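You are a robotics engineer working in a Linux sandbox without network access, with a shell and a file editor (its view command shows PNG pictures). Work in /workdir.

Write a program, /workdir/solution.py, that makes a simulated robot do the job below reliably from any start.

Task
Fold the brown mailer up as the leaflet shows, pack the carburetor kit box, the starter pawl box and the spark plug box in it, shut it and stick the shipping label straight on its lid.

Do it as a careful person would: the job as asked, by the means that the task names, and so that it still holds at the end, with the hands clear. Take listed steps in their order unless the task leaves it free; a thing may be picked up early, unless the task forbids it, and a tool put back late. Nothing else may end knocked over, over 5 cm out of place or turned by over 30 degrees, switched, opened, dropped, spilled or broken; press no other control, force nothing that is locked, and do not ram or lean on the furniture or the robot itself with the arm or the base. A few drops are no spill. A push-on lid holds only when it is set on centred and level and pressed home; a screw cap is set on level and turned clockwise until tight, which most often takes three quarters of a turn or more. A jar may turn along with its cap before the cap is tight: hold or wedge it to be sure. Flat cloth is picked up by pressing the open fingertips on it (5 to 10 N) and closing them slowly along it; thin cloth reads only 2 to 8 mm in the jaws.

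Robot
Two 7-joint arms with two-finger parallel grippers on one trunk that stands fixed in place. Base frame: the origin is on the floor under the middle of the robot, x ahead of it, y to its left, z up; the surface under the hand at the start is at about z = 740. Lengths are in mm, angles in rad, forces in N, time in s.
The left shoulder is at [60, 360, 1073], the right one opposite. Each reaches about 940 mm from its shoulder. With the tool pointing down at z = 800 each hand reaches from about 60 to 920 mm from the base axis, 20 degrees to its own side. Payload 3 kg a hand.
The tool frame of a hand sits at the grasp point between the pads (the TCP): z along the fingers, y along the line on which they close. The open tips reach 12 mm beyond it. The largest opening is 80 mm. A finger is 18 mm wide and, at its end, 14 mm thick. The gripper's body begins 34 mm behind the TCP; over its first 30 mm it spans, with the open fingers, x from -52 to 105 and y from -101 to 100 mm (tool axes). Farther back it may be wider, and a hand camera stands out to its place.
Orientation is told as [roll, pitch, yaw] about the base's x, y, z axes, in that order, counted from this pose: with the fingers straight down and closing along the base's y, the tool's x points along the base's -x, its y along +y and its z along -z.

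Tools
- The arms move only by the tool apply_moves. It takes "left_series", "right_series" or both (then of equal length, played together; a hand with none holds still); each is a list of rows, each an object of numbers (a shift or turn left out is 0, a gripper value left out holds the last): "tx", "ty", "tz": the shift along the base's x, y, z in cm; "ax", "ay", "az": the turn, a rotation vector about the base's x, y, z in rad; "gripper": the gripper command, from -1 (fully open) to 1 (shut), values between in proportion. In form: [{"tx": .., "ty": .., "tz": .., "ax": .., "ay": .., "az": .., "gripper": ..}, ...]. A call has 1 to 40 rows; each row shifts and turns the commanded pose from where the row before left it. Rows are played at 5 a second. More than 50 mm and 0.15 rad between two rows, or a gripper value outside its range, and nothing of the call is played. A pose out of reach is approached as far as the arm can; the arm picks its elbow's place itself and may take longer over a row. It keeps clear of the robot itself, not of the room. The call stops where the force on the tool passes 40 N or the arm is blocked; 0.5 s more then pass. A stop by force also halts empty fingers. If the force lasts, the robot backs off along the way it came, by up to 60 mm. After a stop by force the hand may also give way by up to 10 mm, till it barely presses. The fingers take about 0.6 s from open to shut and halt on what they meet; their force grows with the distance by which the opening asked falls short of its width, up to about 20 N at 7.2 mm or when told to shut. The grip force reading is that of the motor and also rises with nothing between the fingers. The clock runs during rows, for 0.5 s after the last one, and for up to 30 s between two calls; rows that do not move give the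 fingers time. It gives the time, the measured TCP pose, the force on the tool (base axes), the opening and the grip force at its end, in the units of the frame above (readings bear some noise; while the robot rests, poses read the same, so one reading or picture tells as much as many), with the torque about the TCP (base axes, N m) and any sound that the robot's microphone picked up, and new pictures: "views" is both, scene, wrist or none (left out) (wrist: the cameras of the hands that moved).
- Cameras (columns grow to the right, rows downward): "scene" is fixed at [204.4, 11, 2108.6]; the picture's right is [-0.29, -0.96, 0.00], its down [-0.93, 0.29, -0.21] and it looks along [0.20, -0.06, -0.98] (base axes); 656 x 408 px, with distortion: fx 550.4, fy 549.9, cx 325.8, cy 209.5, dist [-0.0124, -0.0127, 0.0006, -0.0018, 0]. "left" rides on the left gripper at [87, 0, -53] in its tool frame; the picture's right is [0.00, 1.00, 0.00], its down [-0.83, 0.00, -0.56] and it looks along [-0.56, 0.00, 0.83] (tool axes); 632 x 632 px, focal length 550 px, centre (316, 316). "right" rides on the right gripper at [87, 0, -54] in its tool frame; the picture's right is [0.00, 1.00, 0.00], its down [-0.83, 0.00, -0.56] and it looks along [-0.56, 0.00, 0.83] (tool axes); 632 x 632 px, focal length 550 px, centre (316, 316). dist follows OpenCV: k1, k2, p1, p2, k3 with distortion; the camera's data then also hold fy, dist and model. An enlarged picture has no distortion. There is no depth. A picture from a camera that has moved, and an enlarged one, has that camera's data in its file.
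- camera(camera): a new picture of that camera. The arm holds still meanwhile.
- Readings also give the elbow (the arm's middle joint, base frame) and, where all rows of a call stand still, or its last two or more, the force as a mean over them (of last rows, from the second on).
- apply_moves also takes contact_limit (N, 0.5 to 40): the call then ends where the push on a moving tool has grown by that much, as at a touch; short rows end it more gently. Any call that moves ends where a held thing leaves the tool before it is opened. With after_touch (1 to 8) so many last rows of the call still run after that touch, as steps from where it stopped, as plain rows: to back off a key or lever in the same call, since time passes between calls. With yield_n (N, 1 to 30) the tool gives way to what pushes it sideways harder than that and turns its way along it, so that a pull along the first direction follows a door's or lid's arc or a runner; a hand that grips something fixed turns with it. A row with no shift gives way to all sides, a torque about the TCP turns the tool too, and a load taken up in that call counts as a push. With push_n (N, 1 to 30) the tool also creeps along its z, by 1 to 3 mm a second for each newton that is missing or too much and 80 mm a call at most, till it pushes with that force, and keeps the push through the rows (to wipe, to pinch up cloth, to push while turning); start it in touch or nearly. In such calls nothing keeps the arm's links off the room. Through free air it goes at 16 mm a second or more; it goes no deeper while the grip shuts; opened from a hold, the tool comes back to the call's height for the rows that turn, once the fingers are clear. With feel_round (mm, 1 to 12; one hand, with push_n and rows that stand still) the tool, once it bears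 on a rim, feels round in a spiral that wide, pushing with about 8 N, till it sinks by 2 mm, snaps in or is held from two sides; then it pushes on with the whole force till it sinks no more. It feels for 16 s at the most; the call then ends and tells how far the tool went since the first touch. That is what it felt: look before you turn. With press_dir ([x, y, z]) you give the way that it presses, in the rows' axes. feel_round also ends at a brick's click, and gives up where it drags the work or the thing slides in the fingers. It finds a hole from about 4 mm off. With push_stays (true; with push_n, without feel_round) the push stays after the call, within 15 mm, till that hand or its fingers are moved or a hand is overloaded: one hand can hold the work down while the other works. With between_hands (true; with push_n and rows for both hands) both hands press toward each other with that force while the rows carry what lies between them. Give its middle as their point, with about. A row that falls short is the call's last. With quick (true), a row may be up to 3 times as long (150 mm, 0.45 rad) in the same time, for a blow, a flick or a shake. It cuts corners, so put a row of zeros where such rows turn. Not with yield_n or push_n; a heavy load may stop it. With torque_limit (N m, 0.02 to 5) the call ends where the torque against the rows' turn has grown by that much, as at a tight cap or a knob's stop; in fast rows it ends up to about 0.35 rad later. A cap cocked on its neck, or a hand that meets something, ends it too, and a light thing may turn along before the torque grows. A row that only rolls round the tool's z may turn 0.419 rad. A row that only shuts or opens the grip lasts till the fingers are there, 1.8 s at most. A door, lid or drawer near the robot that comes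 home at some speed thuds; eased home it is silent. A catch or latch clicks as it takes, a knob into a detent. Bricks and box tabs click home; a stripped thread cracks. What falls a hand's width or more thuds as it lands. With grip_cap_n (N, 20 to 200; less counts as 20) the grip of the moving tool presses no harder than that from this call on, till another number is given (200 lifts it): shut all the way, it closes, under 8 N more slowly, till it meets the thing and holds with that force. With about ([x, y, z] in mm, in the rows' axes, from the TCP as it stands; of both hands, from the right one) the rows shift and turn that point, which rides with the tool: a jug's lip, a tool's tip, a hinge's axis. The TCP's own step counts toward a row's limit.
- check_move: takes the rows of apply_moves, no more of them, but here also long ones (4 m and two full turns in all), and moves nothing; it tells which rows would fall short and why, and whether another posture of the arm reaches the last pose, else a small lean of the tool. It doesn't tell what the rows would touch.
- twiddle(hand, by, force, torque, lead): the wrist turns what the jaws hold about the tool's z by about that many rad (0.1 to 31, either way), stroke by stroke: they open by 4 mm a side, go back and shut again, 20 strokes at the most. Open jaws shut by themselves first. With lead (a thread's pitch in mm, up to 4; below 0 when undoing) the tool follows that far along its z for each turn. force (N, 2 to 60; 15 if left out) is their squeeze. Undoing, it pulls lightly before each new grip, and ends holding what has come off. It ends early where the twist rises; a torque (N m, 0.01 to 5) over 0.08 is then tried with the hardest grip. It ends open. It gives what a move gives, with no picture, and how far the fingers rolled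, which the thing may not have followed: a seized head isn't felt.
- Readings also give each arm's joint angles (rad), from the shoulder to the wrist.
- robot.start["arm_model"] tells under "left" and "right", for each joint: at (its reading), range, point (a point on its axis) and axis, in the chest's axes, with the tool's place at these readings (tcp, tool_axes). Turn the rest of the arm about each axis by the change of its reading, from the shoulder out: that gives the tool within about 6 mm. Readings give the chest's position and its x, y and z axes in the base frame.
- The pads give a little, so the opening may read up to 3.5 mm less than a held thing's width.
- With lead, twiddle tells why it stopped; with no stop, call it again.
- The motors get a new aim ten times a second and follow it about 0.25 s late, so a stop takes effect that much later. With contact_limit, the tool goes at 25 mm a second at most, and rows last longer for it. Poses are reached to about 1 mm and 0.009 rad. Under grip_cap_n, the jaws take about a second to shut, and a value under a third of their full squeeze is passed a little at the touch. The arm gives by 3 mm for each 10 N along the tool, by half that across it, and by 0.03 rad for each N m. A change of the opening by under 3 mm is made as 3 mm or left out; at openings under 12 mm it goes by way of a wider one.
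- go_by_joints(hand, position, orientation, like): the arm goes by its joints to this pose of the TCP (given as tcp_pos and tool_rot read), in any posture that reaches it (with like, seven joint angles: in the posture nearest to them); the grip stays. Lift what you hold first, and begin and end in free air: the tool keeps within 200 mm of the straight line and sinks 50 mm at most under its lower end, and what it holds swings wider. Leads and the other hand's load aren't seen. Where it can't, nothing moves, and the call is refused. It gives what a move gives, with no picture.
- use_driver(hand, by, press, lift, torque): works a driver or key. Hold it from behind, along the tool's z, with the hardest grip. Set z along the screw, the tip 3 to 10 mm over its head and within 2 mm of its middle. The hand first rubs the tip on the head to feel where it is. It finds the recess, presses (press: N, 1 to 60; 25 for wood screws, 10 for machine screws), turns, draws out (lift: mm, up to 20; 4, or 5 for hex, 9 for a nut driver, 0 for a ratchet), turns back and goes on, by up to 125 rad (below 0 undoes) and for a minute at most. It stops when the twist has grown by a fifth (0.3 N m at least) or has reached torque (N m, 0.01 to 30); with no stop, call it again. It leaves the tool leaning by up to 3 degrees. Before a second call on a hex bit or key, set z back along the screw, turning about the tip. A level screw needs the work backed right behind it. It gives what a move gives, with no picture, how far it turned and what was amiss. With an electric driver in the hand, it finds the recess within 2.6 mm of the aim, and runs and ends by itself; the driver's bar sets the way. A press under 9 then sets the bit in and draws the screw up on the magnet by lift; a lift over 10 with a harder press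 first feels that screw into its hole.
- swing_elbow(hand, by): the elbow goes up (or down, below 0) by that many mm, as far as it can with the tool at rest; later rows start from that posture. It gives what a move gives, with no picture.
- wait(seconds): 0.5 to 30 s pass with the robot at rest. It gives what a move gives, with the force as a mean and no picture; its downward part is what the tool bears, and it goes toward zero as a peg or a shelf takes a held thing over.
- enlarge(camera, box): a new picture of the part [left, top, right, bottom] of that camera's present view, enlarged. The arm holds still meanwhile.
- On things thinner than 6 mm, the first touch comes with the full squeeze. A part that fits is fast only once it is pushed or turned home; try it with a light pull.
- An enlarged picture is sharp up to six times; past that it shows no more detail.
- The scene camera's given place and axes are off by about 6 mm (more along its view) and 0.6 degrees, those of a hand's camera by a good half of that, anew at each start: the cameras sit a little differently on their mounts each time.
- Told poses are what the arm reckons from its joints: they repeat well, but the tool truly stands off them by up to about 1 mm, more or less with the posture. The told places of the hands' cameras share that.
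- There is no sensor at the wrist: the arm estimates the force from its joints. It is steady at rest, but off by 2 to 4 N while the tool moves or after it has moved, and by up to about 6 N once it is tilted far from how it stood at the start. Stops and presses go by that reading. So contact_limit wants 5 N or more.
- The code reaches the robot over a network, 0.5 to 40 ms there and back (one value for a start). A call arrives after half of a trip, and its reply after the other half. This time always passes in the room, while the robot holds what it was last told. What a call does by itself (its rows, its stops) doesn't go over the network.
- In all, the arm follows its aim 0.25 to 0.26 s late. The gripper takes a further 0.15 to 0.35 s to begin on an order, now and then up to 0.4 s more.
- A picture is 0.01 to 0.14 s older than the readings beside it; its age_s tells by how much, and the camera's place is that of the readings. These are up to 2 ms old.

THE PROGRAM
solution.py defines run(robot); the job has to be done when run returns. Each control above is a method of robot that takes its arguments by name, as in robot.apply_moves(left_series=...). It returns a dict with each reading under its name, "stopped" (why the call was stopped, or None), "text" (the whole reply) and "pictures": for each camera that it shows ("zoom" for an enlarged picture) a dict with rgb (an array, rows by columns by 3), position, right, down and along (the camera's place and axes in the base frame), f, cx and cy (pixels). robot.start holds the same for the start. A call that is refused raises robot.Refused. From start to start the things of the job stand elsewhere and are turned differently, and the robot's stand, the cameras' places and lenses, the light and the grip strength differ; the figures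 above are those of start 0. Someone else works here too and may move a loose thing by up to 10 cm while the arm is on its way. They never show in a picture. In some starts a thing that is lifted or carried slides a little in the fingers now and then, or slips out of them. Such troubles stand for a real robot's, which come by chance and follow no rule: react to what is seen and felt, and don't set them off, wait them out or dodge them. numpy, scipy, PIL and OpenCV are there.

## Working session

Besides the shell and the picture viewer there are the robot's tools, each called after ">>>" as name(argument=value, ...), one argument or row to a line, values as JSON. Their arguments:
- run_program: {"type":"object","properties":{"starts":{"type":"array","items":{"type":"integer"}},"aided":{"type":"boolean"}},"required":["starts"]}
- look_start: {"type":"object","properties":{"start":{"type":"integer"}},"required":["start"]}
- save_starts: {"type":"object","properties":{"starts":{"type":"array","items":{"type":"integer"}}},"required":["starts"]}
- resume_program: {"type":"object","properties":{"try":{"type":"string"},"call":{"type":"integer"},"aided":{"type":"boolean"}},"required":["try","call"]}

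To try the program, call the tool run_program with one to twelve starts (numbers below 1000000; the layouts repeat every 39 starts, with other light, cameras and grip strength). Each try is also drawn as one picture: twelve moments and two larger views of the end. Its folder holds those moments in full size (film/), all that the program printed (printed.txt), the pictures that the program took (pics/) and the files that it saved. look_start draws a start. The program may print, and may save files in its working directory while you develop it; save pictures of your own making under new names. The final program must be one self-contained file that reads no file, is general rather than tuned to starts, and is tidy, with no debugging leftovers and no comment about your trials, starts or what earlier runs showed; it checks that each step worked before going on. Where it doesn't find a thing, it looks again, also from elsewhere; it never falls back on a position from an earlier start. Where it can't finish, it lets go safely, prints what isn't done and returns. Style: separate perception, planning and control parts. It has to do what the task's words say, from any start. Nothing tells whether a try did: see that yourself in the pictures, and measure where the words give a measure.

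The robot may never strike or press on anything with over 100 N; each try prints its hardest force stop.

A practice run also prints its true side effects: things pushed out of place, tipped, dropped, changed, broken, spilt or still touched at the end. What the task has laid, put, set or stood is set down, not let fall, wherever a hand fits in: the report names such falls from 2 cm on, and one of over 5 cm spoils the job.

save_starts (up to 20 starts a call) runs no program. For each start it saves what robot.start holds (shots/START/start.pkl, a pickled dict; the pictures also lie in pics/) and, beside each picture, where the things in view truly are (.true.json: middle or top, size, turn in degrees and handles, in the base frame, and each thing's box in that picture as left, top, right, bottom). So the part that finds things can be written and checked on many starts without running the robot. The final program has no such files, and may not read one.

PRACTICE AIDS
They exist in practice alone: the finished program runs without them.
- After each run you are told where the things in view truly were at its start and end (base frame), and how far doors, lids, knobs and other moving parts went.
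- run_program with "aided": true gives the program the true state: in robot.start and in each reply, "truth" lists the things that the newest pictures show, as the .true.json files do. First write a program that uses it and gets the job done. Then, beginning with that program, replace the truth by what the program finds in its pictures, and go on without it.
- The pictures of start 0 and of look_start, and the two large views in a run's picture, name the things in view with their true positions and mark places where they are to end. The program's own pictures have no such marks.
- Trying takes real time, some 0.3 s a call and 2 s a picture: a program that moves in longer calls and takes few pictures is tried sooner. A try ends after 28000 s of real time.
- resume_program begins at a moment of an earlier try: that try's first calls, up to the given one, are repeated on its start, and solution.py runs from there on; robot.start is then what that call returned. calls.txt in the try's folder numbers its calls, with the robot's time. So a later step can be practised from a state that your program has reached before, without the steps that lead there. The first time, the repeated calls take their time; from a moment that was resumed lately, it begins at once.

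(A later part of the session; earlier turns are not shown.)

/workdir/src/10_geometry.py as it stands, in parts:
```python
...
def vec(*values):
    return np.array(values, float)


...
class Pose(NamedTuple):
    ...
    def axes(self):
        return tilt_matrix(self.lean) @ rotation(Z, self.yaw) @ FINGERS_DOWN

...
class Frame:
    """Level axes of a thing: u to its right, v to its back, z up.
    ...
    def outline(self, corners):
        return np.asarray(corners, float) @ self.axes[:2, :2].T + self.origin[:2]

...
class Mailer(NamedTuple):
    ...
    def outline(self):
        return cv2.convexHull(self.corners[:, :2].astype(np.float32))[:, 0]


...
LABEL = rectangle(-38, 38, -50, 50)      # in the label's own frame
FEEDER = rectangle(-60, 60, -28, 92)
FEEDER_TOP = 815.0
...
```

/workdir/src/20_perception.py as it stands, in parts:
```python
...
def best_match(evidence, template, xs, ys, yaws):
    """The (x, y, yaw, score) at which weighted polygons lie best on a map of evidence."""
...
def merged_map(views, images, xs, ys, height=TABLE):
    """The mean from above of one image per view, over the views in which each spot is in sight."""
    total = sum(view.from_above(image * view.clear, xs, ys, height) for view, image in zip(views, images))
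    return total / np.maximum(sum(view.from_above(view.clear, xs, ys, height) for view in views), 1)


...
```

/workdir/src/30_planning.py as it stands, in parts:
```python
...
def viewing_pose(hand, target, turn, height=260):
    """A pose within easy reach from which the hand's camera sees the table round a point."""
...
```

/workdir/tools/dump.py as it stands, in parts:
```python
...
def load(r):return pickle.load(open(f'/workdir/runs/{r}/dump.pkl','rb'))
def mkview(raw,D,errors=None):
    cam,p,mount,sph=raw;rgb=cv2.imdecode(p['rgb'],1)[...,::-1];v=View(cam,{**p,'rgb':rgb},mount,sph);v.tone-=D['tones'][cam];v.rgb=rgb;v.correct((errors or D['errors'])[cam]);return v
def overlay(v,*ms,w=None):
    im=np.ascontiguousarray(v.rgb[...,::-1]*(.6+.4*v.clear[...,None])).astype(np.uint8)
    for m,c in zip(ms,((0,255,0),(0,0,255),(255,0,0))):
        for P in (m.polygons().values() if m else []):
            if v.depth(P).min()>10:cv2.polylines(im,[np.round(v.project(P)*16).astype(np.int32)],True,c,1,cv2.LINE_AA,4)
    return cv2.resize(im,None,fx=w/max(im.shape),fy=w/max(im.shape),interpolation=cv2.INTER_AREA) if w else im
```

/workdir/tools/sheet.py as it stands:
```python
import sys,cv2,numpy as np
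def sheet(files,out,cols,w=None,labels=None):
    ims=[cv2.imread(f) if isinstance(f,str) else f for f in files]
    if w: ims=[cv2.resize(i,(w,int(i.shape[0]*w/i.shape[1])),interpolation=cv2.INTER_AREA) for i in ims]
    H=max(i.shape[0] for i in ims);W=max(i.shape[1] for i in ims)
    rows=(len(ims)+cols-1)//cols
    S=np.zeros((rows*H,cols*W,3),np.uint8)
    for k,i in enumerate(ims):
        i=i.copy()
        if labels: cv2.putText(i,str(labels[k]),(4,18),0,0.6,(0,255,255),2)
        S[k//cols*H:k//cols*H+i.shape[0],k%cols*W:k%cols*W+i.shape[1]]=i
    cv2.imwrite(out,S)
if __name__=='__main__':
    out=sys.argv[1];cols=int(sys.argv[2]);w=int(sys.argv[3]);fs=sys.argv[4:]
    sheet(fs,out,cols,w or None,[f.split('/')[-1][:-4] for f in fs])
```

```bash
cd /workdir; cat src/20_perception.py; tail -30 runs/078_start87/log.txt; cat /tmp/labshots.py; cat tools/dump.py
```

```text
# ======================================================================================
# Perception
# ======================================================================================

CARD_WARMTH = 0.44                       # log(red / blue) of the card, over that of the grey table


def robot_spheres(arms):
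    """Spheres (x, y, z, radius) that cover both arms."""
    spheres = []
    for hand in HANDS:
        pose = arms.pose(hand)
        tool = [(0, side * (pose.width / 2 + out), z, radius) for side in (-1, 1)
                for out, z, radius in ((7, 6, 14), (7, -8, 15), (12, -24, 19))]
        tool += [(0, y, z, 29) for y in range(-88, 89, 22) for z in (-52, -85)]
        tool += [(x, 0, -70, 28) for x in (-36, 45, 90)] + [(0, 0, z, 54) for z in range(-135, -270, -40)]
        spheres += [(*pose.p + pose.axes @ sphere[:3], sphere[3]) for sphere in tool]
        joints = arms.kinematics[hand].forward(arms.joints(hand))[2]
        links = [joints[0] - 330 * Z, joints[0], joints[3], joints[4], pose.drawn_back(215).p]
        for start, end in zip(links, links[1:]):
            spheres += [(*point, 95) for point in np.linspace(start, end, 7)]
    return np.array(spheres)


class View:
    """A picture with its camera. `mount` holds the axes in which the camera's error is constant."""

    def __init__(self, camera, picture, mount, spheres):
        self.camera, self.mount = camera, mount
        self.told = (np.array(picture["position"]),
                     np.array([picture["right"], picture["down"], picture["along"]]))
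        self.position, self.axes = self.told
        self.focal = vec(picture["f"], picture.get("fy", picture["f"]))
        self.centre = vec(picture["cx"], picture["cy"]) - 0.5
        self.distortion = picture.get("dist")
        self.tone = np.log(cv2.GaussianBlur(picture["rgb"].astype(np.float32), (0, 0), 0.7) + 4)
        self.clear = np.ones(self.tone.shape[:2], np.float32)
        depths = self.depth(spheres[:, :3])
        for pixel, depth, radius in zip(self.project(spheres[:, :3]), depths, spheres[:, 3]):
            if depth > 1.2 * radius and abs(pixel).max() < 4000:
                size = radius * self.focal[0] / np.sqrt(depth ** 2 - radius ** 2)
                cv2.circle(self.clear, tuple(map(int, pixel)), int(size), 0, -1)

    def correct(self, error):
        """Shift the camera by error[:3] and turn it by error[3:]."""
        turn = Rotation.from_rotvec(self.mount @ np.radians(error[3:])).as_matrix()
        self.position, self.axes = self.told[0] + self.mount @ error[:3], self.told[1] @ turn.T

    def depth(self, points):
        return (points - self.position) @ self.axes[2]

    def project(self, points):
        local = (points - self.position) @ self.axes.T
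        plane = local[..., :2] / np.maximum(local[..., 2:], 1)
        if self.distortion is not None:
            k1, k2, p1, p2, k3 = self.distortion
            square = np.minimum((plane ** 2).sum(-1, keepdims=True), 2)
            plane = (plane * (1 + square * (k1 + square * (k2 + square * k3)))
                     + 2 * plane * (plane @ (p2, p1))[..., None] + square * (p2, p1))
        return self.centre + self.focal * plane

    def ground(self, pixels, height):
        """Where the rays through the pixels meet a level plane."""
        rays = np.insert((pixels - self.centre) / self.focal, 2, 1, -1) @ self.axes
        return self.position + rays * (height - self.position[2]) / np.minimum(rays[..., 2:], -1e-3)

    @staticmethod
    def sample(image, pixels):
        return cv2.remap(image, pixels.astype(np.float32), None, cv2.INTER_LINEAR)

    def from_above(self, image, xs, ys, height=TABLE):
        """The image as a map of a level plane; rows go along x and columns along y."""
        return self.sample(image, self.project(np.stack(np.broadcast_arrays(xs[:, None], ys, height), -1)))

    def card(self):
        """1 where the picture has the card's colour; 0 for grey things and for stronger colours."""
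        warmth = (self.tone[..., 0] - self.tone[..., 2]) / CARD_WARMTH
        return np.clip(np.minimum(warmth, 2 * (2.4 - warmth)), 0, 1)


def table_tone(view):
    """The log colour of the table in this view: the least warm of the large bright areas."""
    xs, ys = np.arange(330, 800, 5.0), np.arange(-540, 540, 5.0)
    tones = view.from_above(view.tone, xs, ys)[view.from_above(view.clear, xs, ys) > 0.9]
    tones = tones[tones[:, 1] > 4.4]
    if len(tones) < 100:
        return vec(5.15, 5.1, 5.03)
    warmth = tones[:, 0] - tones[:, 2]
    return np.median(tones[abs(warmth - np.percentile(warmth, 10)) < 0.15], 0)


def best_match(evidence, template, xs, ys, yaws):
    """The (x, y, yaw, score) at which weighted polygons lie best on a map of evidence."""
    cell = xs[1] - xs[0]
    half = int(max(np.linalg.norm(outline, axis=1).max() for outline, _ in template) / cell) + 1
    padded = cv2.copyMakeBorder(evidence, half, half, half, half, cv2.BORDER_CONSTANT, value=0)
    matches = []
    for yaw in yaws:
        kernel = np.zeros((2 * half + 1, 2 * half + 1), np.float32)
        for outline, weight in template:
            corners = Frame((0, 0), yaw).outline(outline)[:, ::-1] / cell + half
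            cv2.fillConvexPoly(kernel, np.round(corners * 16).astype(np.int32), weight, shift=4)
        _, score, _, (column, row) = cv2.minMaxLoc(cv2.matchTemplate(padded, kernel, cv2.TM_CCORR))
        matches.append((xs[row], ys[column], yaw, score / abs(kernel).sum()))
    return max(matches, key=lambda match: match[3])


def merged_map(views, images, xs, ys, height=TABLE):
    """The mean from above of one image per view, over the views in which each spot is in sight."""
    total = sum(view.from_above(image * view.clear, xs, ys, height) for view, image in zip(views, images))
    return total / np.maximum(sum(view.from_above(view.clear, xs, ys, height) for view in views), 1)


def find_blank(views):
    """The flat blank, wherever it lies, to within a few mm; None if it is not in sight."""
    xs, ys = np.arange(100, 1000, 5.0), np.arange(-560, 560, 5.0)
    evidence = merged_map(views, [2 * view.card - 1 for view in views], xs, ys)
    centre = vec(0, 60)
    template = [((panel.outline - centre) * 1.1, -0.5) for panel in PANELS.values()]
    template += [(panel.outline - centre, 1) for panel in PANELS.values()]
    yaw = best_match(evidence, template, xs, ys, range(-180, 180, 8))[2]
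    x, y, yaw, score = best_match(evidence, template, xs, ys, range(yaw - 6, yaw + 7, 2))
    return Mailer.flat(*Frame((x, y), yaw).point(*-centre)[:2], yaw) if score > 0.35 else None


def find_table_edge(views):
    """The x of the table's front edge: the farthest straight step that the cameras agree on."""
    xs, ys = np.arange(205, 520, 2.0), np.arange(-560, 560, 4.0)
    lengths = {}
    for view in views:
        usable = view.from_above(view.clear * (view.card < 0.5), xs, ys) > 0.9
        tone = view.from_above(view.tone, xs, ys)
        steps = np.clip(tone[3:] - tone[:-3], -0.08, 0.08) * (usable[3:] & usable[:-3])[..., None]
        strength = np.maximum(np.linalg.norm(cv2.blur(steps, (15, 1)), axis=2) - 0.03, 0).sum(1)
        lengths.setdefault(view.camera, []).append(cv2.dilate(strength[:, None], np.ones((3, 1)))[:, 0])
    support = np.sum([np.sqrt(np.max(found, 0)) for found in lengths.values()], 0)
    last = np.flatnonzero(support > 0.7 * support.max())[-1]
    first = max(last - 6, 0)
    return float(xs[first + np.argmax(support[first:last + 1])] + 4)


def find_table_end(views):
    """The y up to which the grey table is seen to reach on the left, where a wooden wall stands."""
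    xs, ys = np.arange(480, 960, 8.0), np.arange(400, 900, 4.0)
    grey = merged_map(views, [np.sign(0.35 - view.tone[..., 0] + view.tone[..., 2]) for view in views], xs, ys)
    return max(float(ys[np.argmax(np.cumsum(grey.mean(0) - 0.02))]), LEAST_TABLE_END)
#402 640s true 426.7 -30.0 -90.5 front=89 back=89 lid=-26 Rfe=89 Rbe=90 Router=90 Rtop=88 Rinner=91 Lfe=92 Lbe=88 Louter=91 Ltop=84 Linner=95 | miss [-0.4  1.2  0.3] {'lid': -4, 'Linner': -4}
#407 648s true 426.7 -30.0 -90.5 front=89 back=89 lid=-26 Rfe=89 Rbe=90 Router=90 Rtop=88 Rinner=91 Lfe=92 Lbe=88 Louter=91 Ltop=84 Linner=95 | miss [-0.2  1.1  0.1] {'Linner': -4}
#407 648s --- 14 fold the left lid wing in
#416 658s true 426.6 -30.5 -90.5 front=90 back=89 lid=-26 Rfe=89 Rbe=90 Router=90 Rtop=87 Rinner=92 Lfe=90 Lbe=90 Louter=90 Ltop=84 Linner=95 | miss [ 1.1  1.9 -0. ] {'Linner': -3}
#437 695s true 428.0 -30.3 -90.5 front=90 back=90 lid=-28 Rfe=89 Rbe=90 Router=90 Rtop=88 Rinner=91 Lfe=90 Lbe=90 Louter=90 Ltop=84 Linner=95 Lwg=86 | miss [1.7 1.7 0. ] {'Linner': -3}
#437 695s --- 15 fold the right lid wing in
#444 702s true 428.2 -30.0 -90.5 front=90 back=90 lid=-27 Rfe=89 Rbe=90 Router=90 Rtop=88 Rinner=91 Lfe=92 Lbe=90 Louter=91 Ltop=84 Linner=92 Lwg=86 | miss [2.3 1.3 0. ] {'back': 4, 'lid': -6}
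#461 734s true 429.0 -30.3 -90.5 front=90 back=94 lid=-32 Rfe=89 Rbe=90 Router=90 Rtop=88 Rinner=91 Rwg=86 Lfe=90 Lbe=90 Louter=90 Ltop=84 Linner=95 Lwg=86 | miss [ 1.7  1.6 -0.1] {'Linner': -3}
#461 734s --- 16 fold the tuck flap
#467 738s true 429.3 -30.0 -90.5 front=89 back=90 lid=-28 Rfe=89 Rbe=90 Router=90 Rtop=88 Rinner=91 Rwg=86 Lfe=92 Lbe=90 Louter=90 Ltop=84 Linner=92 Lwg=86 | miss [ 2.   1.7 -0.2] {'back': 7, 'lid': -9}
#478 751s true 429.3 -30.0 -90.5 front=89 back=90 lid=-28 Rfe=89 Rbe=90 Router=90 Rtop=88 Rinner=91 Rwg=86 Lfe=92 Lbe=88 Louter=91 Ltop=86 Linner=95 Lwg=86 | miss [1.9 0.7 0.2] {'back': 7, 'lid': -10}
#487 768s true 428.7 -29.5 -90.0 front=90 back=91 lid=-28 tuck=62 Rfe=89 Rbe=90 Router=90 Rtop=88 Rinner=91 Rwg=86 Lfe=92 Lbe=88 Louter=91 Ltop=84 Linner=92 Lwg=86 | miss [ 1.2  0.8 -0.7] {'back': 6, 'lid': -9, 'Rwg': 3}
#487 768s --- 17 shut the lid
#493 783s ['tuck_in:2292'] STOP stopped in row 7 (right hand): the force on the tool passed its limit at 40 N (the readings are from after the stop); the commanded pose is now the me
#493 783s FAILED stopped in row 7 (right hand): the force on the tool passed its limit at 40 N (the readings are from after the stop); the commanded pose is now the measured one
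#510 808s true 457.0 -30.0 -91.1 front=91 back=90 lid=37 tuck=69 Rfe=90 Rbe=90 Router=90 Rtop=88 Rinner=91 Rwg=87 Lfe=92 Lbe=88 Louter=90 Ltop=84 Linner=95 Lwg=87 | miss [-0.6  1.3  0.1] {'tuck': 42, 'Router': 8, 'Linner': -3, 'Lwg': -4}
#510 808s --- 17 shut the lid
#516 823s true 457.3 -29.5 -91.1 front=89 back=90 lid=37 tuck=69 Rfe=90 Rbe=89 Router=90 Rtop=88 Rinner=91 Rwg=87 Lfe=92 Lbe=88 Louter=90 Ltop=84 Linner=92 Lwg=87 | miss [-1.1  1.   0.2] {'tuck': 42, 'Router': 8, 'Lwg': -3}
#536 850s true 457.2 -29.7 -91.1 front=89 back=91 lid=91 tuck=89 Rfe=90 Rbe=89 Router=90 Rtop=88 Rinner=91 Rwg=89 Lfe=90 Lbe=88 Louter=90 Ltop=84 Linner=95 Lwg=89 | miss [-0.7  1.6  0.2] {'Router': 7, 'Linner': -3, 'Lwg': -5}
#536 850s --- 18 stick the label on the lid
#552 860s FAILED it is nowhere to be seen
#565 870s true 457.2 -29.7 -91.1 front=91 back=91 lid=91 tuck=89 Rfe=90 Rbe=89 Router=90 Rtop=88 Rinner=91 Rwg=89 Lfe=90 Lbe=88 Louter=90 Ltop=84 Linner=95 Lwg=89 | miss [-1.   1.6  0.1] {'Router': 7, 'Linner': -3, 'Lwg': -5}
#565 870s --- 18 stick the label on the lid
#580 878s FAILED it is nowhere to be seen
#593 888s true 457.2 -29.7 -91.1 front=90 back=91 lid=91 tuck=89 Rfe=90 Rbe=89 Router=90 Rtop=88 Rinner=91 Rwg=89 Lfe=90 Lbe=88 Louter=90 Ltop=84 Linner=95 Lwg=89 | miss [-0.8  1.7  0.2] {'Router': 7, 'Linner': -3, 'Lwg': -5}
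#593 888s --- 18 stick the label on the lid
#608 898s FAILED it is nowhere to be seen
#621 909s true 457.2 -29.7 -91.1 front=90 back=91 lid=91 tuck=89 Rfe=90 Rbe=89 Router=90 Rtop=88 Rinner=91 Rwg=89 Lfe=90 Lbe=88 Louter=90 Ltop=84 Linner=95 Lwg=89 | miss [-0.8  1.5  0.1] {'Router': 7, 'Linner': -3, 'Lwg': -5}
#621 909s --- 18 stick the label on the lid
#636 916s FAILED it is nowhere to be seen
import sys;sys.path.insert(0,'/workdir/tools')
from dump import *
r=sys.argv[1];D=load(r);ns=[int(x) for x in sys.argv[2].split(',')]
S={n:raw for n,raw in D['shots']}
ims=[cv2.resize(cv2.imdecode(S[n][1]['rgb'],1),(400,400),interpolation=cv2.INTER_AREA) for n in ns]
sheet(ims,'/workdir/v/lab.png',4,None,ns)
import sys,pickle,glob,json;sys.path.insert(0,'/workdir');sys.path.insert(0,'/workdir/tools')
exec(''.join(open(f).read() for f in sorted(glob.glob('/workdir/src/[1-5]*.py'))+['/workdir/src/90_dev.py']).replace('def run(','def run_('))
from sheet import sheet
def load(r):return pickle.load(open(f'/workdir/runs/{r}/dump.pkl','rb'))
def mkview(raw,D,errors=None):
    cam,p,mount,sph=raw;rgb=cv2.imdecode(p['rgb'],1)[...,::-1];v=View(cam,{**p,'rgb':rgb},mount,sph);v.tone-=D['tones'][cam];v.rgb=rgb;v.correct((errors or D['errors'])[cam]);return v
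def overlay(v,*ms,w=None):
    im=np.ascontiguousarray(v.rgb[...,::-1]*(.6+.4*v.clear[...,None])).astype(np.uint8)
    for m,c in zip(ms,((0,255,0),(0,0,255),(255,0,0))):
        for P in (m.polygons().values() if m else []):
            if v.depth(P).min()>10:cv2.polylines(im,[np.round(v.project(P)*16).astype(np.int32)],True,c,1,cv2.LINE_AA,4)
    return cv2.resize(im,None,fx=w/max(im.shape),fy=w/max(im.shape),interpolation=cv2.INTER_AREA) if w else im
```

```bash
cd /workdir; python3 - <<'P'
import sys;sys.path.insert(0,'/workdir/tools')
from dump import *
D=load('078_start87')
print([(n,raw[0]) for n,raw in D['shots'] if 536<n<=552])
vs=[mkview(raw,D) for n,raw in D['shots'] if 536<n<=552]
def score(views):
    xs, ys = np.arange(280, 1000, 4.0), np.arange(-680, 100, 4.0)
    images = [np.clip(view.tone[..., 1] / 0.4, -1.5, 1.5) for view in views]
    evidence = merged_map(views, images, xs, ys, FEEDER_TOP)
    return best_match(evidence, [(FEEDER, -1), (LABEL, 1)], xs, ys, range(-180, 180, 8)),evidence,images
ims=[]
for sel in ([0],[1],[0,1],[0,1,2,3]):
    views=[vs[i] for i in sel]
    (x,y,yaw,s),ev,images=score(views);print(sel,x,y,yaw,s)
    frame=Frame((x,y),yaw)
    for cell, span, yaws in ((2.0, 15, np.arange(-15, 16, 3)), (0.7, 4, np.arange(-2.5, 2.6, 0.5))):
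        xs, ys = (np.arange(middle - span - 72, middle + span + 72, cell) for middle in frame.origin[:2])
        rim = [(LABEL + np.sign(LABEL) * grow * (2 * cell + 1.5), weight) for grow, weight in ((1, -1), (0, 1), (-1, 0))]
        m=merged_map(views, images, xs, ys, FEEDER_TOP)
        x, y, yaw, sc = best_match(m, rim, xs, ys, frame.yaw + yaws)
        frame = Frame((x, y), yaw, height=FEEDER_TOP);print('   ',x,y,yaw,sc)
    ims.append(cv2.resize(cv2.cvtColor(((m+1.5)*85).astype(np.uint8),cv2.COLOR_GRAY2BGR),(400,400)))
ims=[overlay(v,w=400) for v in vs[:4]]+ims
ims=[cv2.copyMakeBorder(i,0,400-i.shape[0],0,400-i.shape[1],0) for i in ims]
sheet(ims,'/workdir/v/lab.png',4,None,list(range(8)))
P
```

```text
[(539, 'right'), (540, 'scene'), (542, 'right'), (543, 'scene'), (545, 'right'), (546, 'scene'), (548, 'right'), (549, 'scene'), (551, 'right'), (552, 'scene')]
[0] 432.0 -284.0 -4 0.45430863
    429.0 -279.0 -1 0.2645232
    429.29999999999876 -278.70000000000124 0.0 0.26577756
[1] 904.0 -92.0 -92 0.41983762
    897.0 -95.0 -80 0.1732361
    898.000000000005 -96.10000000000122 -81.0 0.10601248
[0, 1] 904.0 -92.0 -92 0.41983762
    897.0 -95.0 -80 0.1732361
    898.000000000005 -96.10000000000122 -81.0 0.10601248
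[0, 1, 2, 3] 904.0 -92.0 -92 0.4244756
    897.0 -95.0 -80 0.17302419
    897.300000000005 -96.10000000000122 -81.0 0.10582309
```

View /workdir/v/lab.png

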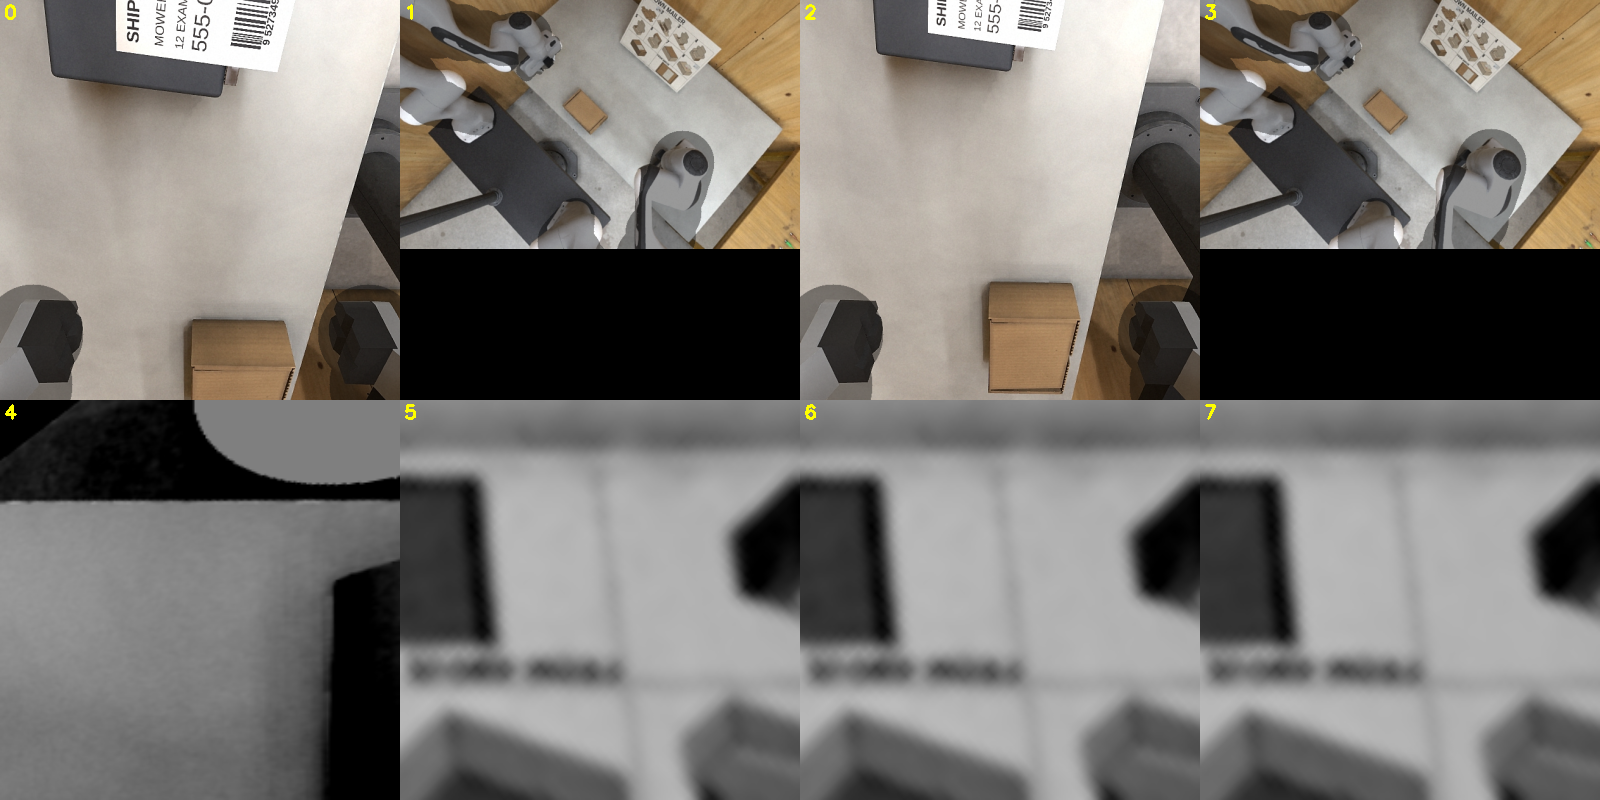

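```bash
cd /workdir; python3 - <<'P'
import sys;sys.path.insert(0,'/workdir/tools')
from dump import *
for s in range(39):
    T={}
    for f in glob.glob(f'shots/{s}/*.true.json')+glob.glob(f'shots/{s}/pics/*.true.json'):
        d=json.load(open(f))
        for t in (d if isinstance(d,list) else d.get('things',d)):
            T[t['name']]=t
    t=T.get('shipping label')
    if not t: print(s,list(T));continue
    fr=Frame(t['centre'][:2],t['yaw'],height=FEEDER_TOP)
    pose=viewing_pose('right',fr.origin[:2],90,230)
    cam=pose.p+pose.axes@vec(87,0,-54);ax=np.array([(0,1,0),(-.83,0,-.56),(-.56,0,.83)])@pose.axes.T
    pts=np.c_[fr.outline(LABEL),[FEEDER_TOP]*4];l=(pts-cam)@ax.T;px=316+550*l[:,:2]/l[:,2:]
    print(s,np.round(t['centre']),round(t['yaw']),pose.p,px.min(0),px.max(0))
P
sed -n 1,402p src/10_geometry.py
```

```text
0 [ 479. -344.  815.] -121 [ 500.  -440.   982.2] [237.4 271.7] [478.6 447.9]
1 [ 741. -347.  815.] -76 [ 700.  -440.   982.2] [115.3 283.6] [346.8 432.7]
2 [ 689. -279.  815.] -122 [ 689.  -397.3  982.2] [202.  311.5] [432.5 474.1]
3 [ 758. -356.  815.] -105 [ 700.  -440.   982.2] [ 97.8 265.4] [316.3 422.1]
4 [ 649. -320.  815.] -79 [ 649.  -438.3  982.2] [206.5 331.5] [414.6 460.6]
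5 [ 519. -459.  815.] -116 [ 519.  -440.   982.2] [167.8 -13.4] [473.7 270.6]
6 [ 572. -432.  815.] -82 [ 572.  -440.   982.2] [178.8 103. ] [434.7 299.2]
7 [ 675. -340.  815.] -69 [ 675.  -440.   982.2] [196.9 288.4] [427.2 446.8]
8 [ 575. -408.  815.] -117 [ 575.  -440.   982.2] [183.5 134.7] [455.3 358.6]
9 [ 504. -519.  815.] -97 [ 504.  -440.   982.2] [ 164.7 -200.5] [491.2 106.8]
10 [ 505. -364.  815.] -82 [ 505.  -440.   982.2] [199.  259.7] [419.2 404.8]
11 [ 580. -378.  815.] -113 [ 580.  -440.   982.2] [194.6 210.3] [445.6 399.3]
12 [ 482. -497.  815.] -120 [ 500.  -440.   982.2] [ 197.  -165.5] [541.4 195.7]
13 [ 652. -371.  815.] -95 [ 652.  -440.   982.2] [212.6 250.6] [431.8 391.9]
14 [ 474. -442.  815.] -66 [ 500.  -440.   982.2] [229.4  44.2] [516.3 300. ]
15 [ 742. -396.  815.] -94 [ 700.  -440.   982.2] [106.1 199.5] [340.4 353.7]
16 [ 636. -370.  815.] -89 [ 636.  -440.   982.2] [204.9 259.1] [424.6 388.6]
17 [ 591. -351.  815.] -88 [ 591.  -440.   982.2] [208.3 293.2] [418.9 415.7]
18 [ 615. -408.  815.] -76 [ 615.  -440.   982.2] [181.7 153.7] [436.2 346.8]
19 [ 668. -390.  815.] -90 [ 668.  -440.   982.2] [201. 220.] [431.  357.8]
20 [ 601. -200.  815.] -107 [ 601.  -318.3  982.2] [211.7 324.7] [429.2 465.4]
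21 [ 496. -531.  815.] -56 [ 500.  -440.   982.2] [ 136.  -339.8] [516.1 116.6]
22 [ 544. -431.  815.] -115 [ 544.  -440.   982.2] [178.1  75.1] [462.8 320. ]
23 [ 683. -301.  815.] -75 [ 683.  -419.3  982.2] [203.9 326.8] [418.5 463.9]
24 [ 490. -388.  815.] -67 [ 500.  -440.   982.2] [205.3 188. ] [460.3 385.2]
25 [ 755. -392.  815.] -86 [ 700.  -440.   982.2] [ 69.5 208.4] [311.1 359.9]
26 [ 663. -467.  815.] -68 [ 663.  -440.   982.2] [155.7 -33.6] [463.2 250.9]
27 [ 605. -290.  815.] -98 [ 605.  -408.3  982.2] [220.5 335.2] [423.1 458. ]
28 [ 642. -314.  815.] -65 [ 642.  -432.3  982.2] [200.  316.9] [426.3 470.6]
29 [ 747. -375.  815.] -95 [ 700.  -440.   982.2] [106.2 242.5] [329.5 386.2]
30 [ 554. -380.  815.] -101 [ 554.  -440.   982.2] [205.9 222.5] [439.7 385.7]
31 [ 618. -330.  815.] -63 [ 618.  -440.   982.2] [197.8 300.7] [429.2 462.3]
32 [ 465. -416.  815.] -90 [ 500.  -440.   982.2] [279.2 160.9] [524.3 315.6]
33 [ 610. -288.  815.] -103 [ 610.  -406.3  982.2] [215.4 329.1] [426.8 462.3]
34 [ 750. -348.  815.] -66 [ 700.  -440.   982.2] [ 94.4 270.4] [337. 439.]
35 [ 783. -345.  815.] -95 [ 700.  -440.   982.2] [ 44.  299.5] [254.4 426.7]
36 [ 485. -378.  815.] -84 [ 500.  -440.   982.2] [230.5 234.7] [453.5 383.1]
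37 [ 569. -423.  815.] -99 [ 569.  -440.   982.2] [198.3 124.9] [451.1 316.2]
38 [ 591. -481.  815.] -76 [ 591.  -440.   982.2] [153.6 -65.9] [458.2 211.4]
"""Fold a roll-end mailer, pack three boxes in it, shut it and stick a label on its lid.

The file has five parts: geometry, perception, planning, control and the job itself.
Lengths are in mm, forces in N and angles in degrees (joint angles in rad).
"""
import contextlib
import functools
import itertools
import re
from typing import NamedTuple

import cv2
import numpy as np
from scipy.optimize import least_squares
from scipy.spatial.transform import Rotation


class Failed(Exception):
    """A step did not come out as it should."""


# ======================================================================================
# Geometry
# ======================================================================================

X, Y, Z = np.eye(3)
TABLE = 740.0                            # height of the table top
HANDS = ("left", "right")
SIDE = {"right": 1, "left": -1}
OTHER = {"left": "right", "right": "left"}
TIP = 12.2                               # the fingertips lie this far beyond the TCP
FINGER = 13.3                            # thickness of a fingertip along the closing line
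FINGERS_DOWN = np.diag([-1.0, 1.0, -1.0])


def vec(*values):
    return np.array(values, float)


def sin(angle):
    return np.sin(np.radians(angle))


def cos(angle):
    return np.cos(np.radians(angle))


def bearing(x, y):
    return np.degrees(np.arctan2(y, x))


def wrap(angle, middle=0.0, period=360.0):
    """The equivalent of an angle that lies nearest to `middle`."""
    return (angle - middle + period / 2) % period - period / 2 + middle


def unit(vector):
    return np.asarray(vector, float) / np.linalg.norm(vector)


def rotation(axis, angle):
    x, y, z = unit(axis)
    cross = np.array([[0, -z, y], [z, 0, -x], [-y, x, 0]])
    return np.eye(3) + sin(angle) * cross + (1 - cos(angle)) * cross @ cross


def tilt_matrix(lean):
    """The turn that tips an upright thing by |lean| degrees toward the direction of `lean`."""
    return Rotation.from_rotvec(np.radians(vec(-lean[1], lean[0], 0))).as_matrix()


def rectangle(left, right, near, far):
    return np.array([(left, near), (right, near), (right, far), (left, far)], float)


class Pose(NamedTuple):
    """A hand: its TCP, its turn about the vertical, its lean and its opening."""

    p: np.ndarray
    yaw: float
    lean: np.ndarray
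    width: float

    @classmethod
    def from_axes(cls, hand, p, axes, width):
        up = -axes[:, 2]
        level = np.hypot(*up[:2])
        lean = up[:2] / max(level, 1e-9) * bearing(up[2], level)
        upright = tilt_matrix(lean).T @ axes @ FINGERS_DOWN
        return cls(np.array(p, float), wrap(bearing(*upright[:2, 0]), 90 * SIDE[hand]), lean, width)

    @property
    def axes(self):
        return tilt_matrix(self.lean) @ rotation(Z, self.yaw) @ FINGERS_DOWN

    def __add__(self, shift):
        return self._replace(p=self.p + shift)

    def grip(self, width):
        return self._replace(width=width)

    def drawn_back(self, distance):
        return self + -distance * self.axes[:, 2]

    def toward(self, goal, share):
        return Pose(self.p + (goal.p - self.p) * share, self.yaw + (goal.yaw - self.yaw) * share,
                    self.lean + (goal.lean - self.lean) * share, goal.width)


class Frame:
    """Level axes of a thing: u to its right, v to its back, z up.

    The frame `of` the left hand mirrors u, so that one plan serves both hands.
    """

    def __init__(self, origin, yaw, side=1, height=TABLE):
        self.origin = vec(origin[0], origin[1], height)
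        self.yaw, self.side = yaw, side
        self.axes = rotation(Z, yaw) * vec(side, 1, 1)

    def of(self, hand):
        return Frame(self.origin, self.yaw, SIDE[hand], self.origin[2])

    @property
    def hand(self):
        return "right" if self.side > 0 else "left"

    def moved(self, u, v=0.0):
        return Frame(self.point(u, v), self.yaw, self.side, self.origin[2])

    def point(self, u, v, z=0.0):
        return self.origin + self.way(u, v, z)

    def way(self, u, v, z=0.0):
        return self.axes @ vec(u, v, z)

    def local(self, points):
        return (points - self.origin) @ self.axes

    def outline(self, corners):
        return np.asarray(corners, float) @ self.axes[:2, :2].T + self.origin[:2]

    def pose(self, u, v, z, turn=0, lean=(0, 0), width=0, at=(0, 0, TIP)):
        """The pose that has the tool's point `at` at (u, v, z).

        The camera is before the fingers (-v) at turn 0, outside them at 90 and behind them at 180.
        """
        pose = Pose(self.point(u, v, z), self.yaw + 90 + self.side * turn, self.way(*lean)[:2], width)
        return pose + -pose.axes @ (vec(*at) * vec(1, self.side, 1))

    def aimed(self, place, along, closing, width, at=(0, 0, TIP)):
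        """The pose that has `at` at `place`, with given ways of the fingers and the closing line."""
        z = unit(self.way(*along))
        y = self.way(*closing) * self.side
        y = unit(y - z * (y @ z))
        axes = np.c_[np.cross(y, z), y, z]
        p = self.point(*place) - axes @ (vec(*at) * vec(1, self.side, 1))
        return Pose.from_axes(self.hand, p, axes, width)


class Panel(NamedTuple):
    """A stiff part of the flat blank, hinged to its parent."""

    parent: str
    pivot: tuple
    axis: tuple
    outline: np.ndarray


CARD = 2.8                               # thickness of the board
WALL_CREASE = 61.7                       # the front and back creases, from the middle
SIDE_CREASE = 99.0
EAR_CREASE = 95.3
WING_CREASE = 87.5
WALL = 64.8                              # height of the walls, crease to crease
LID = 119.0
FLAP = 58.5
RIM = 67.0                               # height of the folded box


def blank_panels():
    flap = [(82.3, 245.5), (82.3, 284), (76.4, 298), (62.3, 304)]
    panels = {
        "base": Panel("", (0, 0), (1, 0), rectangle(-99, 99, -61.7, 61.7)),
        "front wall": Panel("base", (0, -61.7), (-1, 0), rectangle(-95.3, 95.3, -126.3, -61.7)),
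        "back wall": Panel("base", (0, 61.7), (1, 0), rectangle(-95.3, 95.3, 61.7, 126.5)),
        "lid": Panel("back wall", (0, 126.5), (1, 0), rectangle(-87.5, 87.5, 126.5, 245.5)),
        "tuck flap": Panel("lid", (0, 245.5), (1, 0), np.r_[flap, np.array(flap[::-1]) * (-1, 1)]),
    }
    ear = np.array([(95.3, 64.5), (152, 64.5), (152, 108), (128, 122), (95.3, 124)])
    wing = [(87.5, 129.5), (101, 133), (115, 142), (127, 155), (142.3, 180), (142.3, 219), (87.5, 239)]
    inner = [(170.5, -58.5), (232.3, -55.7), (235, -44), (235, 44), (232.3, 55.7), (170.5, 58.5)]
    for hand, side in SIDE.items():
        for name, parent, crease, outline in (
                ("front ear", "front wall", 95.3, ear * (1, -1)),
                ("back ear", "back wall", 95.3, ear),
                ("outer wall", "base", 99, rectangle(99, 164, -62.8, 62.8)),
                ("wall top", f"{hand} outer wall", 164, rectangle(164, 170.5, -60, 60)),
                ("inner wall", f"{hand} wall top", 170.5, inner),
                ("lid wing", "lid", 87.5, wing)):
            panels[f"{hand} {name}"] = Panel(parent, (side * crease, 0), (0, -side),
                                             np.array(outline) * (side, 1))
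    return panels


PANELS = blank_panels()
CREASES = tuple(PANELS)[1:]


class Mailer(NamedTuple):
    """Where the mailer is and how far each crease is folded."""

    x: float
    y: float
    yaw: float
    folds: dict

    @classmethod
    def flat(cls, x, y, yaw):
        return cls(x, y, yaw, dict.fromkeys(CREASES, 0.0))

    @property
    def frame(self):
        return Frame((self.x, self.y), self.yaw)

    def folded(self, folds):
        return self._replace(folds={**self.folds, **folds})

    def placements(self):
        """For each panel, the turn and shift that take it from the flat blank to the base frame."""
        placed = {"base": (rotation(Z, self.yaw), vec(self.x, self.y, TABLE + CARD / 2))}
        for name in CREASES:
            panel = PANELS[name]
            turn, shift = placed[panel.parent]
            folded = turn @ rotation((*panel.axis, 0), self.folds[name])
            placed[name] = (folded, shift + (turn - folded)[:, :2] @ panel.pivot)
        return placed

    def polygons(self):
        return {name: PANELS[name].outline @ turn[:, :2].T + shift
                for name, (turn, shift) in self.placements().items()}

    @property
    def corners(self):
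        return np.concatenate(list(self.polygons().values()))

    @property
    def outline(self):
        return cv2.convexHull(self.corners[:, :2].astype(np.float32))[:, 0]


BOX_SIZES = {"carburetor kit box": (75, 50, 17),
             "starter pawl box": (60, 42, 17),
             "spark plug box": (88, 24, 22)}


class Box(NamedTuple):
    """A small box: its middle, the way of its length, its size as it lies, and what it lies on."""

    x: float
    y: float
    yaw: float
    size: tuple
    floor: float = TABLE

    def shifted(self, shift):
        return self._replace(x=self.x + shift[0], y=self.y + shift[1])

    @property
    def outline(self):
        length, width = self.size[0] / 2, self.size[1] / 2
        return Frame((self.x, self.y), self.yaw).outline(rectangle(-length, length, -width, width))

    @property
    def corners(self):
        return np.array([(*corner, self.floor + z) for corner in self.outline for z in (0, self.size[2])])


LABEL = rectangle(-38, 38, -50, 50)      # in the label's own frame
FEEDER = rectangle(-60, 60, -28, 92)
FEEDER_TOP = 815.0
LEAST_TABLE_END = 540.0                  # a wall stands at the table's left end, which lies at least this far out
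ELBOW_MARGIN = 60                        # the middle of the elbow keeps this far from there
HAND_MARGIN = 125                        # and the fingers this far


class Kinematics:
    """One arm's joints, from the model that the robot gives."""

    def __init__(self, model, hand, chest):
        self.side = SIDE[hand]
        self.zero = np.array(model["at"])
        self.low, self.high = np.array(model["range"]).T
        self.low[1] = 0                  # the shoulder is kept on one side of its singular posture
        self.wall = LEAST_TABLE_END if hand == "left" else np.inf
        self.points = np.array(model["point"]) + chest
        self.joint_axes = [unit(axis) for axis in model["axis"]]
        self.tcp = np.array(model["tcp"]) + chest
        self.tool_axes = Rotation.from_matrix(np.array(model["tool_axes"]).T).as_matrix()

    def forward(self, joints):
        """The TCP, the tool's axes, and a point and the axis of each joint."""
        turn, shift, points, axes = np.eye(3), np.zeros(3), [], []
        for point, axis, angle in zip(self.points, self.joint_axes, np.degrees(joints - self.zero)):
            points.append(turn @ point + shift)
            axes.append(turn @ axis)
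            turn = turn @ rotation(axis, angle)
            shift = points[-1] - turn @ point
        return turn @ self.tcp + shift, turn @ self.tool_axes, np.array(points), np.array(axes)

    def swivel(self, joints):
        """How far the elbow is swung outward from straight up."""
        points = self.forward(joints)[2]
        line, elbow = unit(points[4] - points[0]), points[3] - points[0]
        up = unit(Z - line * line[2])
        return bearing(elbow @ up, elbow @ np.cross(line, up) * self.side)

    def overhang(self, joints):
        """How much nearer to the wall the elbow is than it should be."""
        return self.forward(joints)[2][3, 1] + ELBOW_MARGIN - self.wall

    def room(self, joints):
        """The least distance of a joint from its limits, the elbow's bend aside."""
        return np.delete(np.minimum(joints - self.low, self.high - joints), 3).min()

    def ease(self, joints, pose):
        """The room of these joint angles, less what they miss the pose by."""
        return (min(self.room(joints), 1.5 * (self.high[3] - joints[3]))
                - 20 * np.linalg.norm(self._linearised(joints, pose)[1]))

    def _linearised(self, joints, pose):
        tcp, tool, points, axes = self.forward(joints)
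        error = np.r_[(pose.p - tcp) / 300, Rotation.from_matrix(pose.axes @ tool.T).as_rotvec()]
        return np.r_[np.cross(axes, tcp - points).T / 300, axes.T], error

    def reach(self, joints, pose, rounds=4):
        """The joint angles near the given ones that put the tool at the pose."""
        for _ in range(rounds):
            jacobian, error = self._linearised(joints, pose)
            change = jacobian.T @ np.linalg.solve(jacobian @ jacobian.T + 1e-3 * np.eye(6), error)
            joints = joints + change / max(1, abs(change).max() / 0.4)
        return joints

    def _swing(self, joints, pose, measure, goal):
        """The joint motion that leaves the tool at rest, and a step along it that takes `measure` toward `goal`."""
        free, now = np.linalg.svd(self._linearised(joints, pose)[0])[2][-1], measure(joints)
        return free, np.clip((goal - now) / (measure(joints + free * 0.01) - now) * 0.01, -0.08, 0.08)

    def off_the_wall(self, joints, pose):
        """The nearest posture for a pose in which the elbow keeps its distance from the wall."""
        for _ in range(60):
            if self.overhang(joints) < 1:
                break
            free, step = self._swing(joints, pose, self.overhang, 0)
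            joints = self.reach(joints + step * free, pose, 1)
        return joints

    def posture(self, pose, swivel):
        """Joint angles for a pose, with the elbow as near to `swivel` as the joints and the wall allow."""
        azimuth = np.arctan2(360 + pose.p[1] * self.side, pose.p[0] - 60)
        guess = vec(azimuth - 1, 0.75, 0.9, 2.4, -1.2, 0.65, azimuth + 0.8 - np.radians(pose.yaw * self.side))
        joints = self.reach(guess, pose, 14)
        for _ in range(40):
            free, step = self._swing(joints, pose, self.swivel, swivel)
            if self.room(joints + step * free) < 0.25:
                if self.room(joints) >= 0.25:
                    break
                step = np.sign(self.room(joints + free * 0.01) - self.room(joints)) * (
                    0.08 if self.room(joints) < 0.15 else 0.03)
            joints = self.reach(joints + step * free, pose, 1)
            if abs(step) < 0.005:
                break
        return self.reach(self.off_the_wall(joints, pose), pose, 2)

    def route(self, start, goal, poses):
        """Few (pose, joint angles) stops between which joint motion stays close to the poses.

        None if the arm would have to flip over on the way.
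        """
        if len(poses) == 2:
            return [(poses[1], goal)] if abs(goal - start).max() < 0.85 else None
        postures = np.linspace(start, goal, len(poses))
        passed = np.array([self.forward(joints)[0] for joints in postures])
        gaps = np.linalg.norm(passed[:, None] - [pose.p for pose in poses], axis=2)
        strays = np.max([gaps.min(0), gaps.min(1), [self.overhang(joints) for joints in postures]], 0)[1:-1]
        if strays.max() < 14:
            return [(poses[-1], goal)]
        stop = 1 + np.argmax(strays)
        middle = self.off_the_wall(self.reach(postures[stop], poses[stop], 10), poses[stop])
        first, second = self.route(start, middle, poses[:stop + 1]), self.route(middle, goal, poses[stop:])
        return first and second and first + second


def arm_span(hand, pose):
    """The way from the shoulder to the top of the hand."""
    return pose.drawn_back(207).p - vec(60, -360 * SIDE[hand], 1073)


def slack(hand, pose):
    """How much farther the arm could stretch at this pose."""
    span, along = arm_span(hand, pose), pose.axes[:, 2]
    return 719 - np.hypot(span @ along, np.linalg.norm(np.cross(span, along)) - 88)
```

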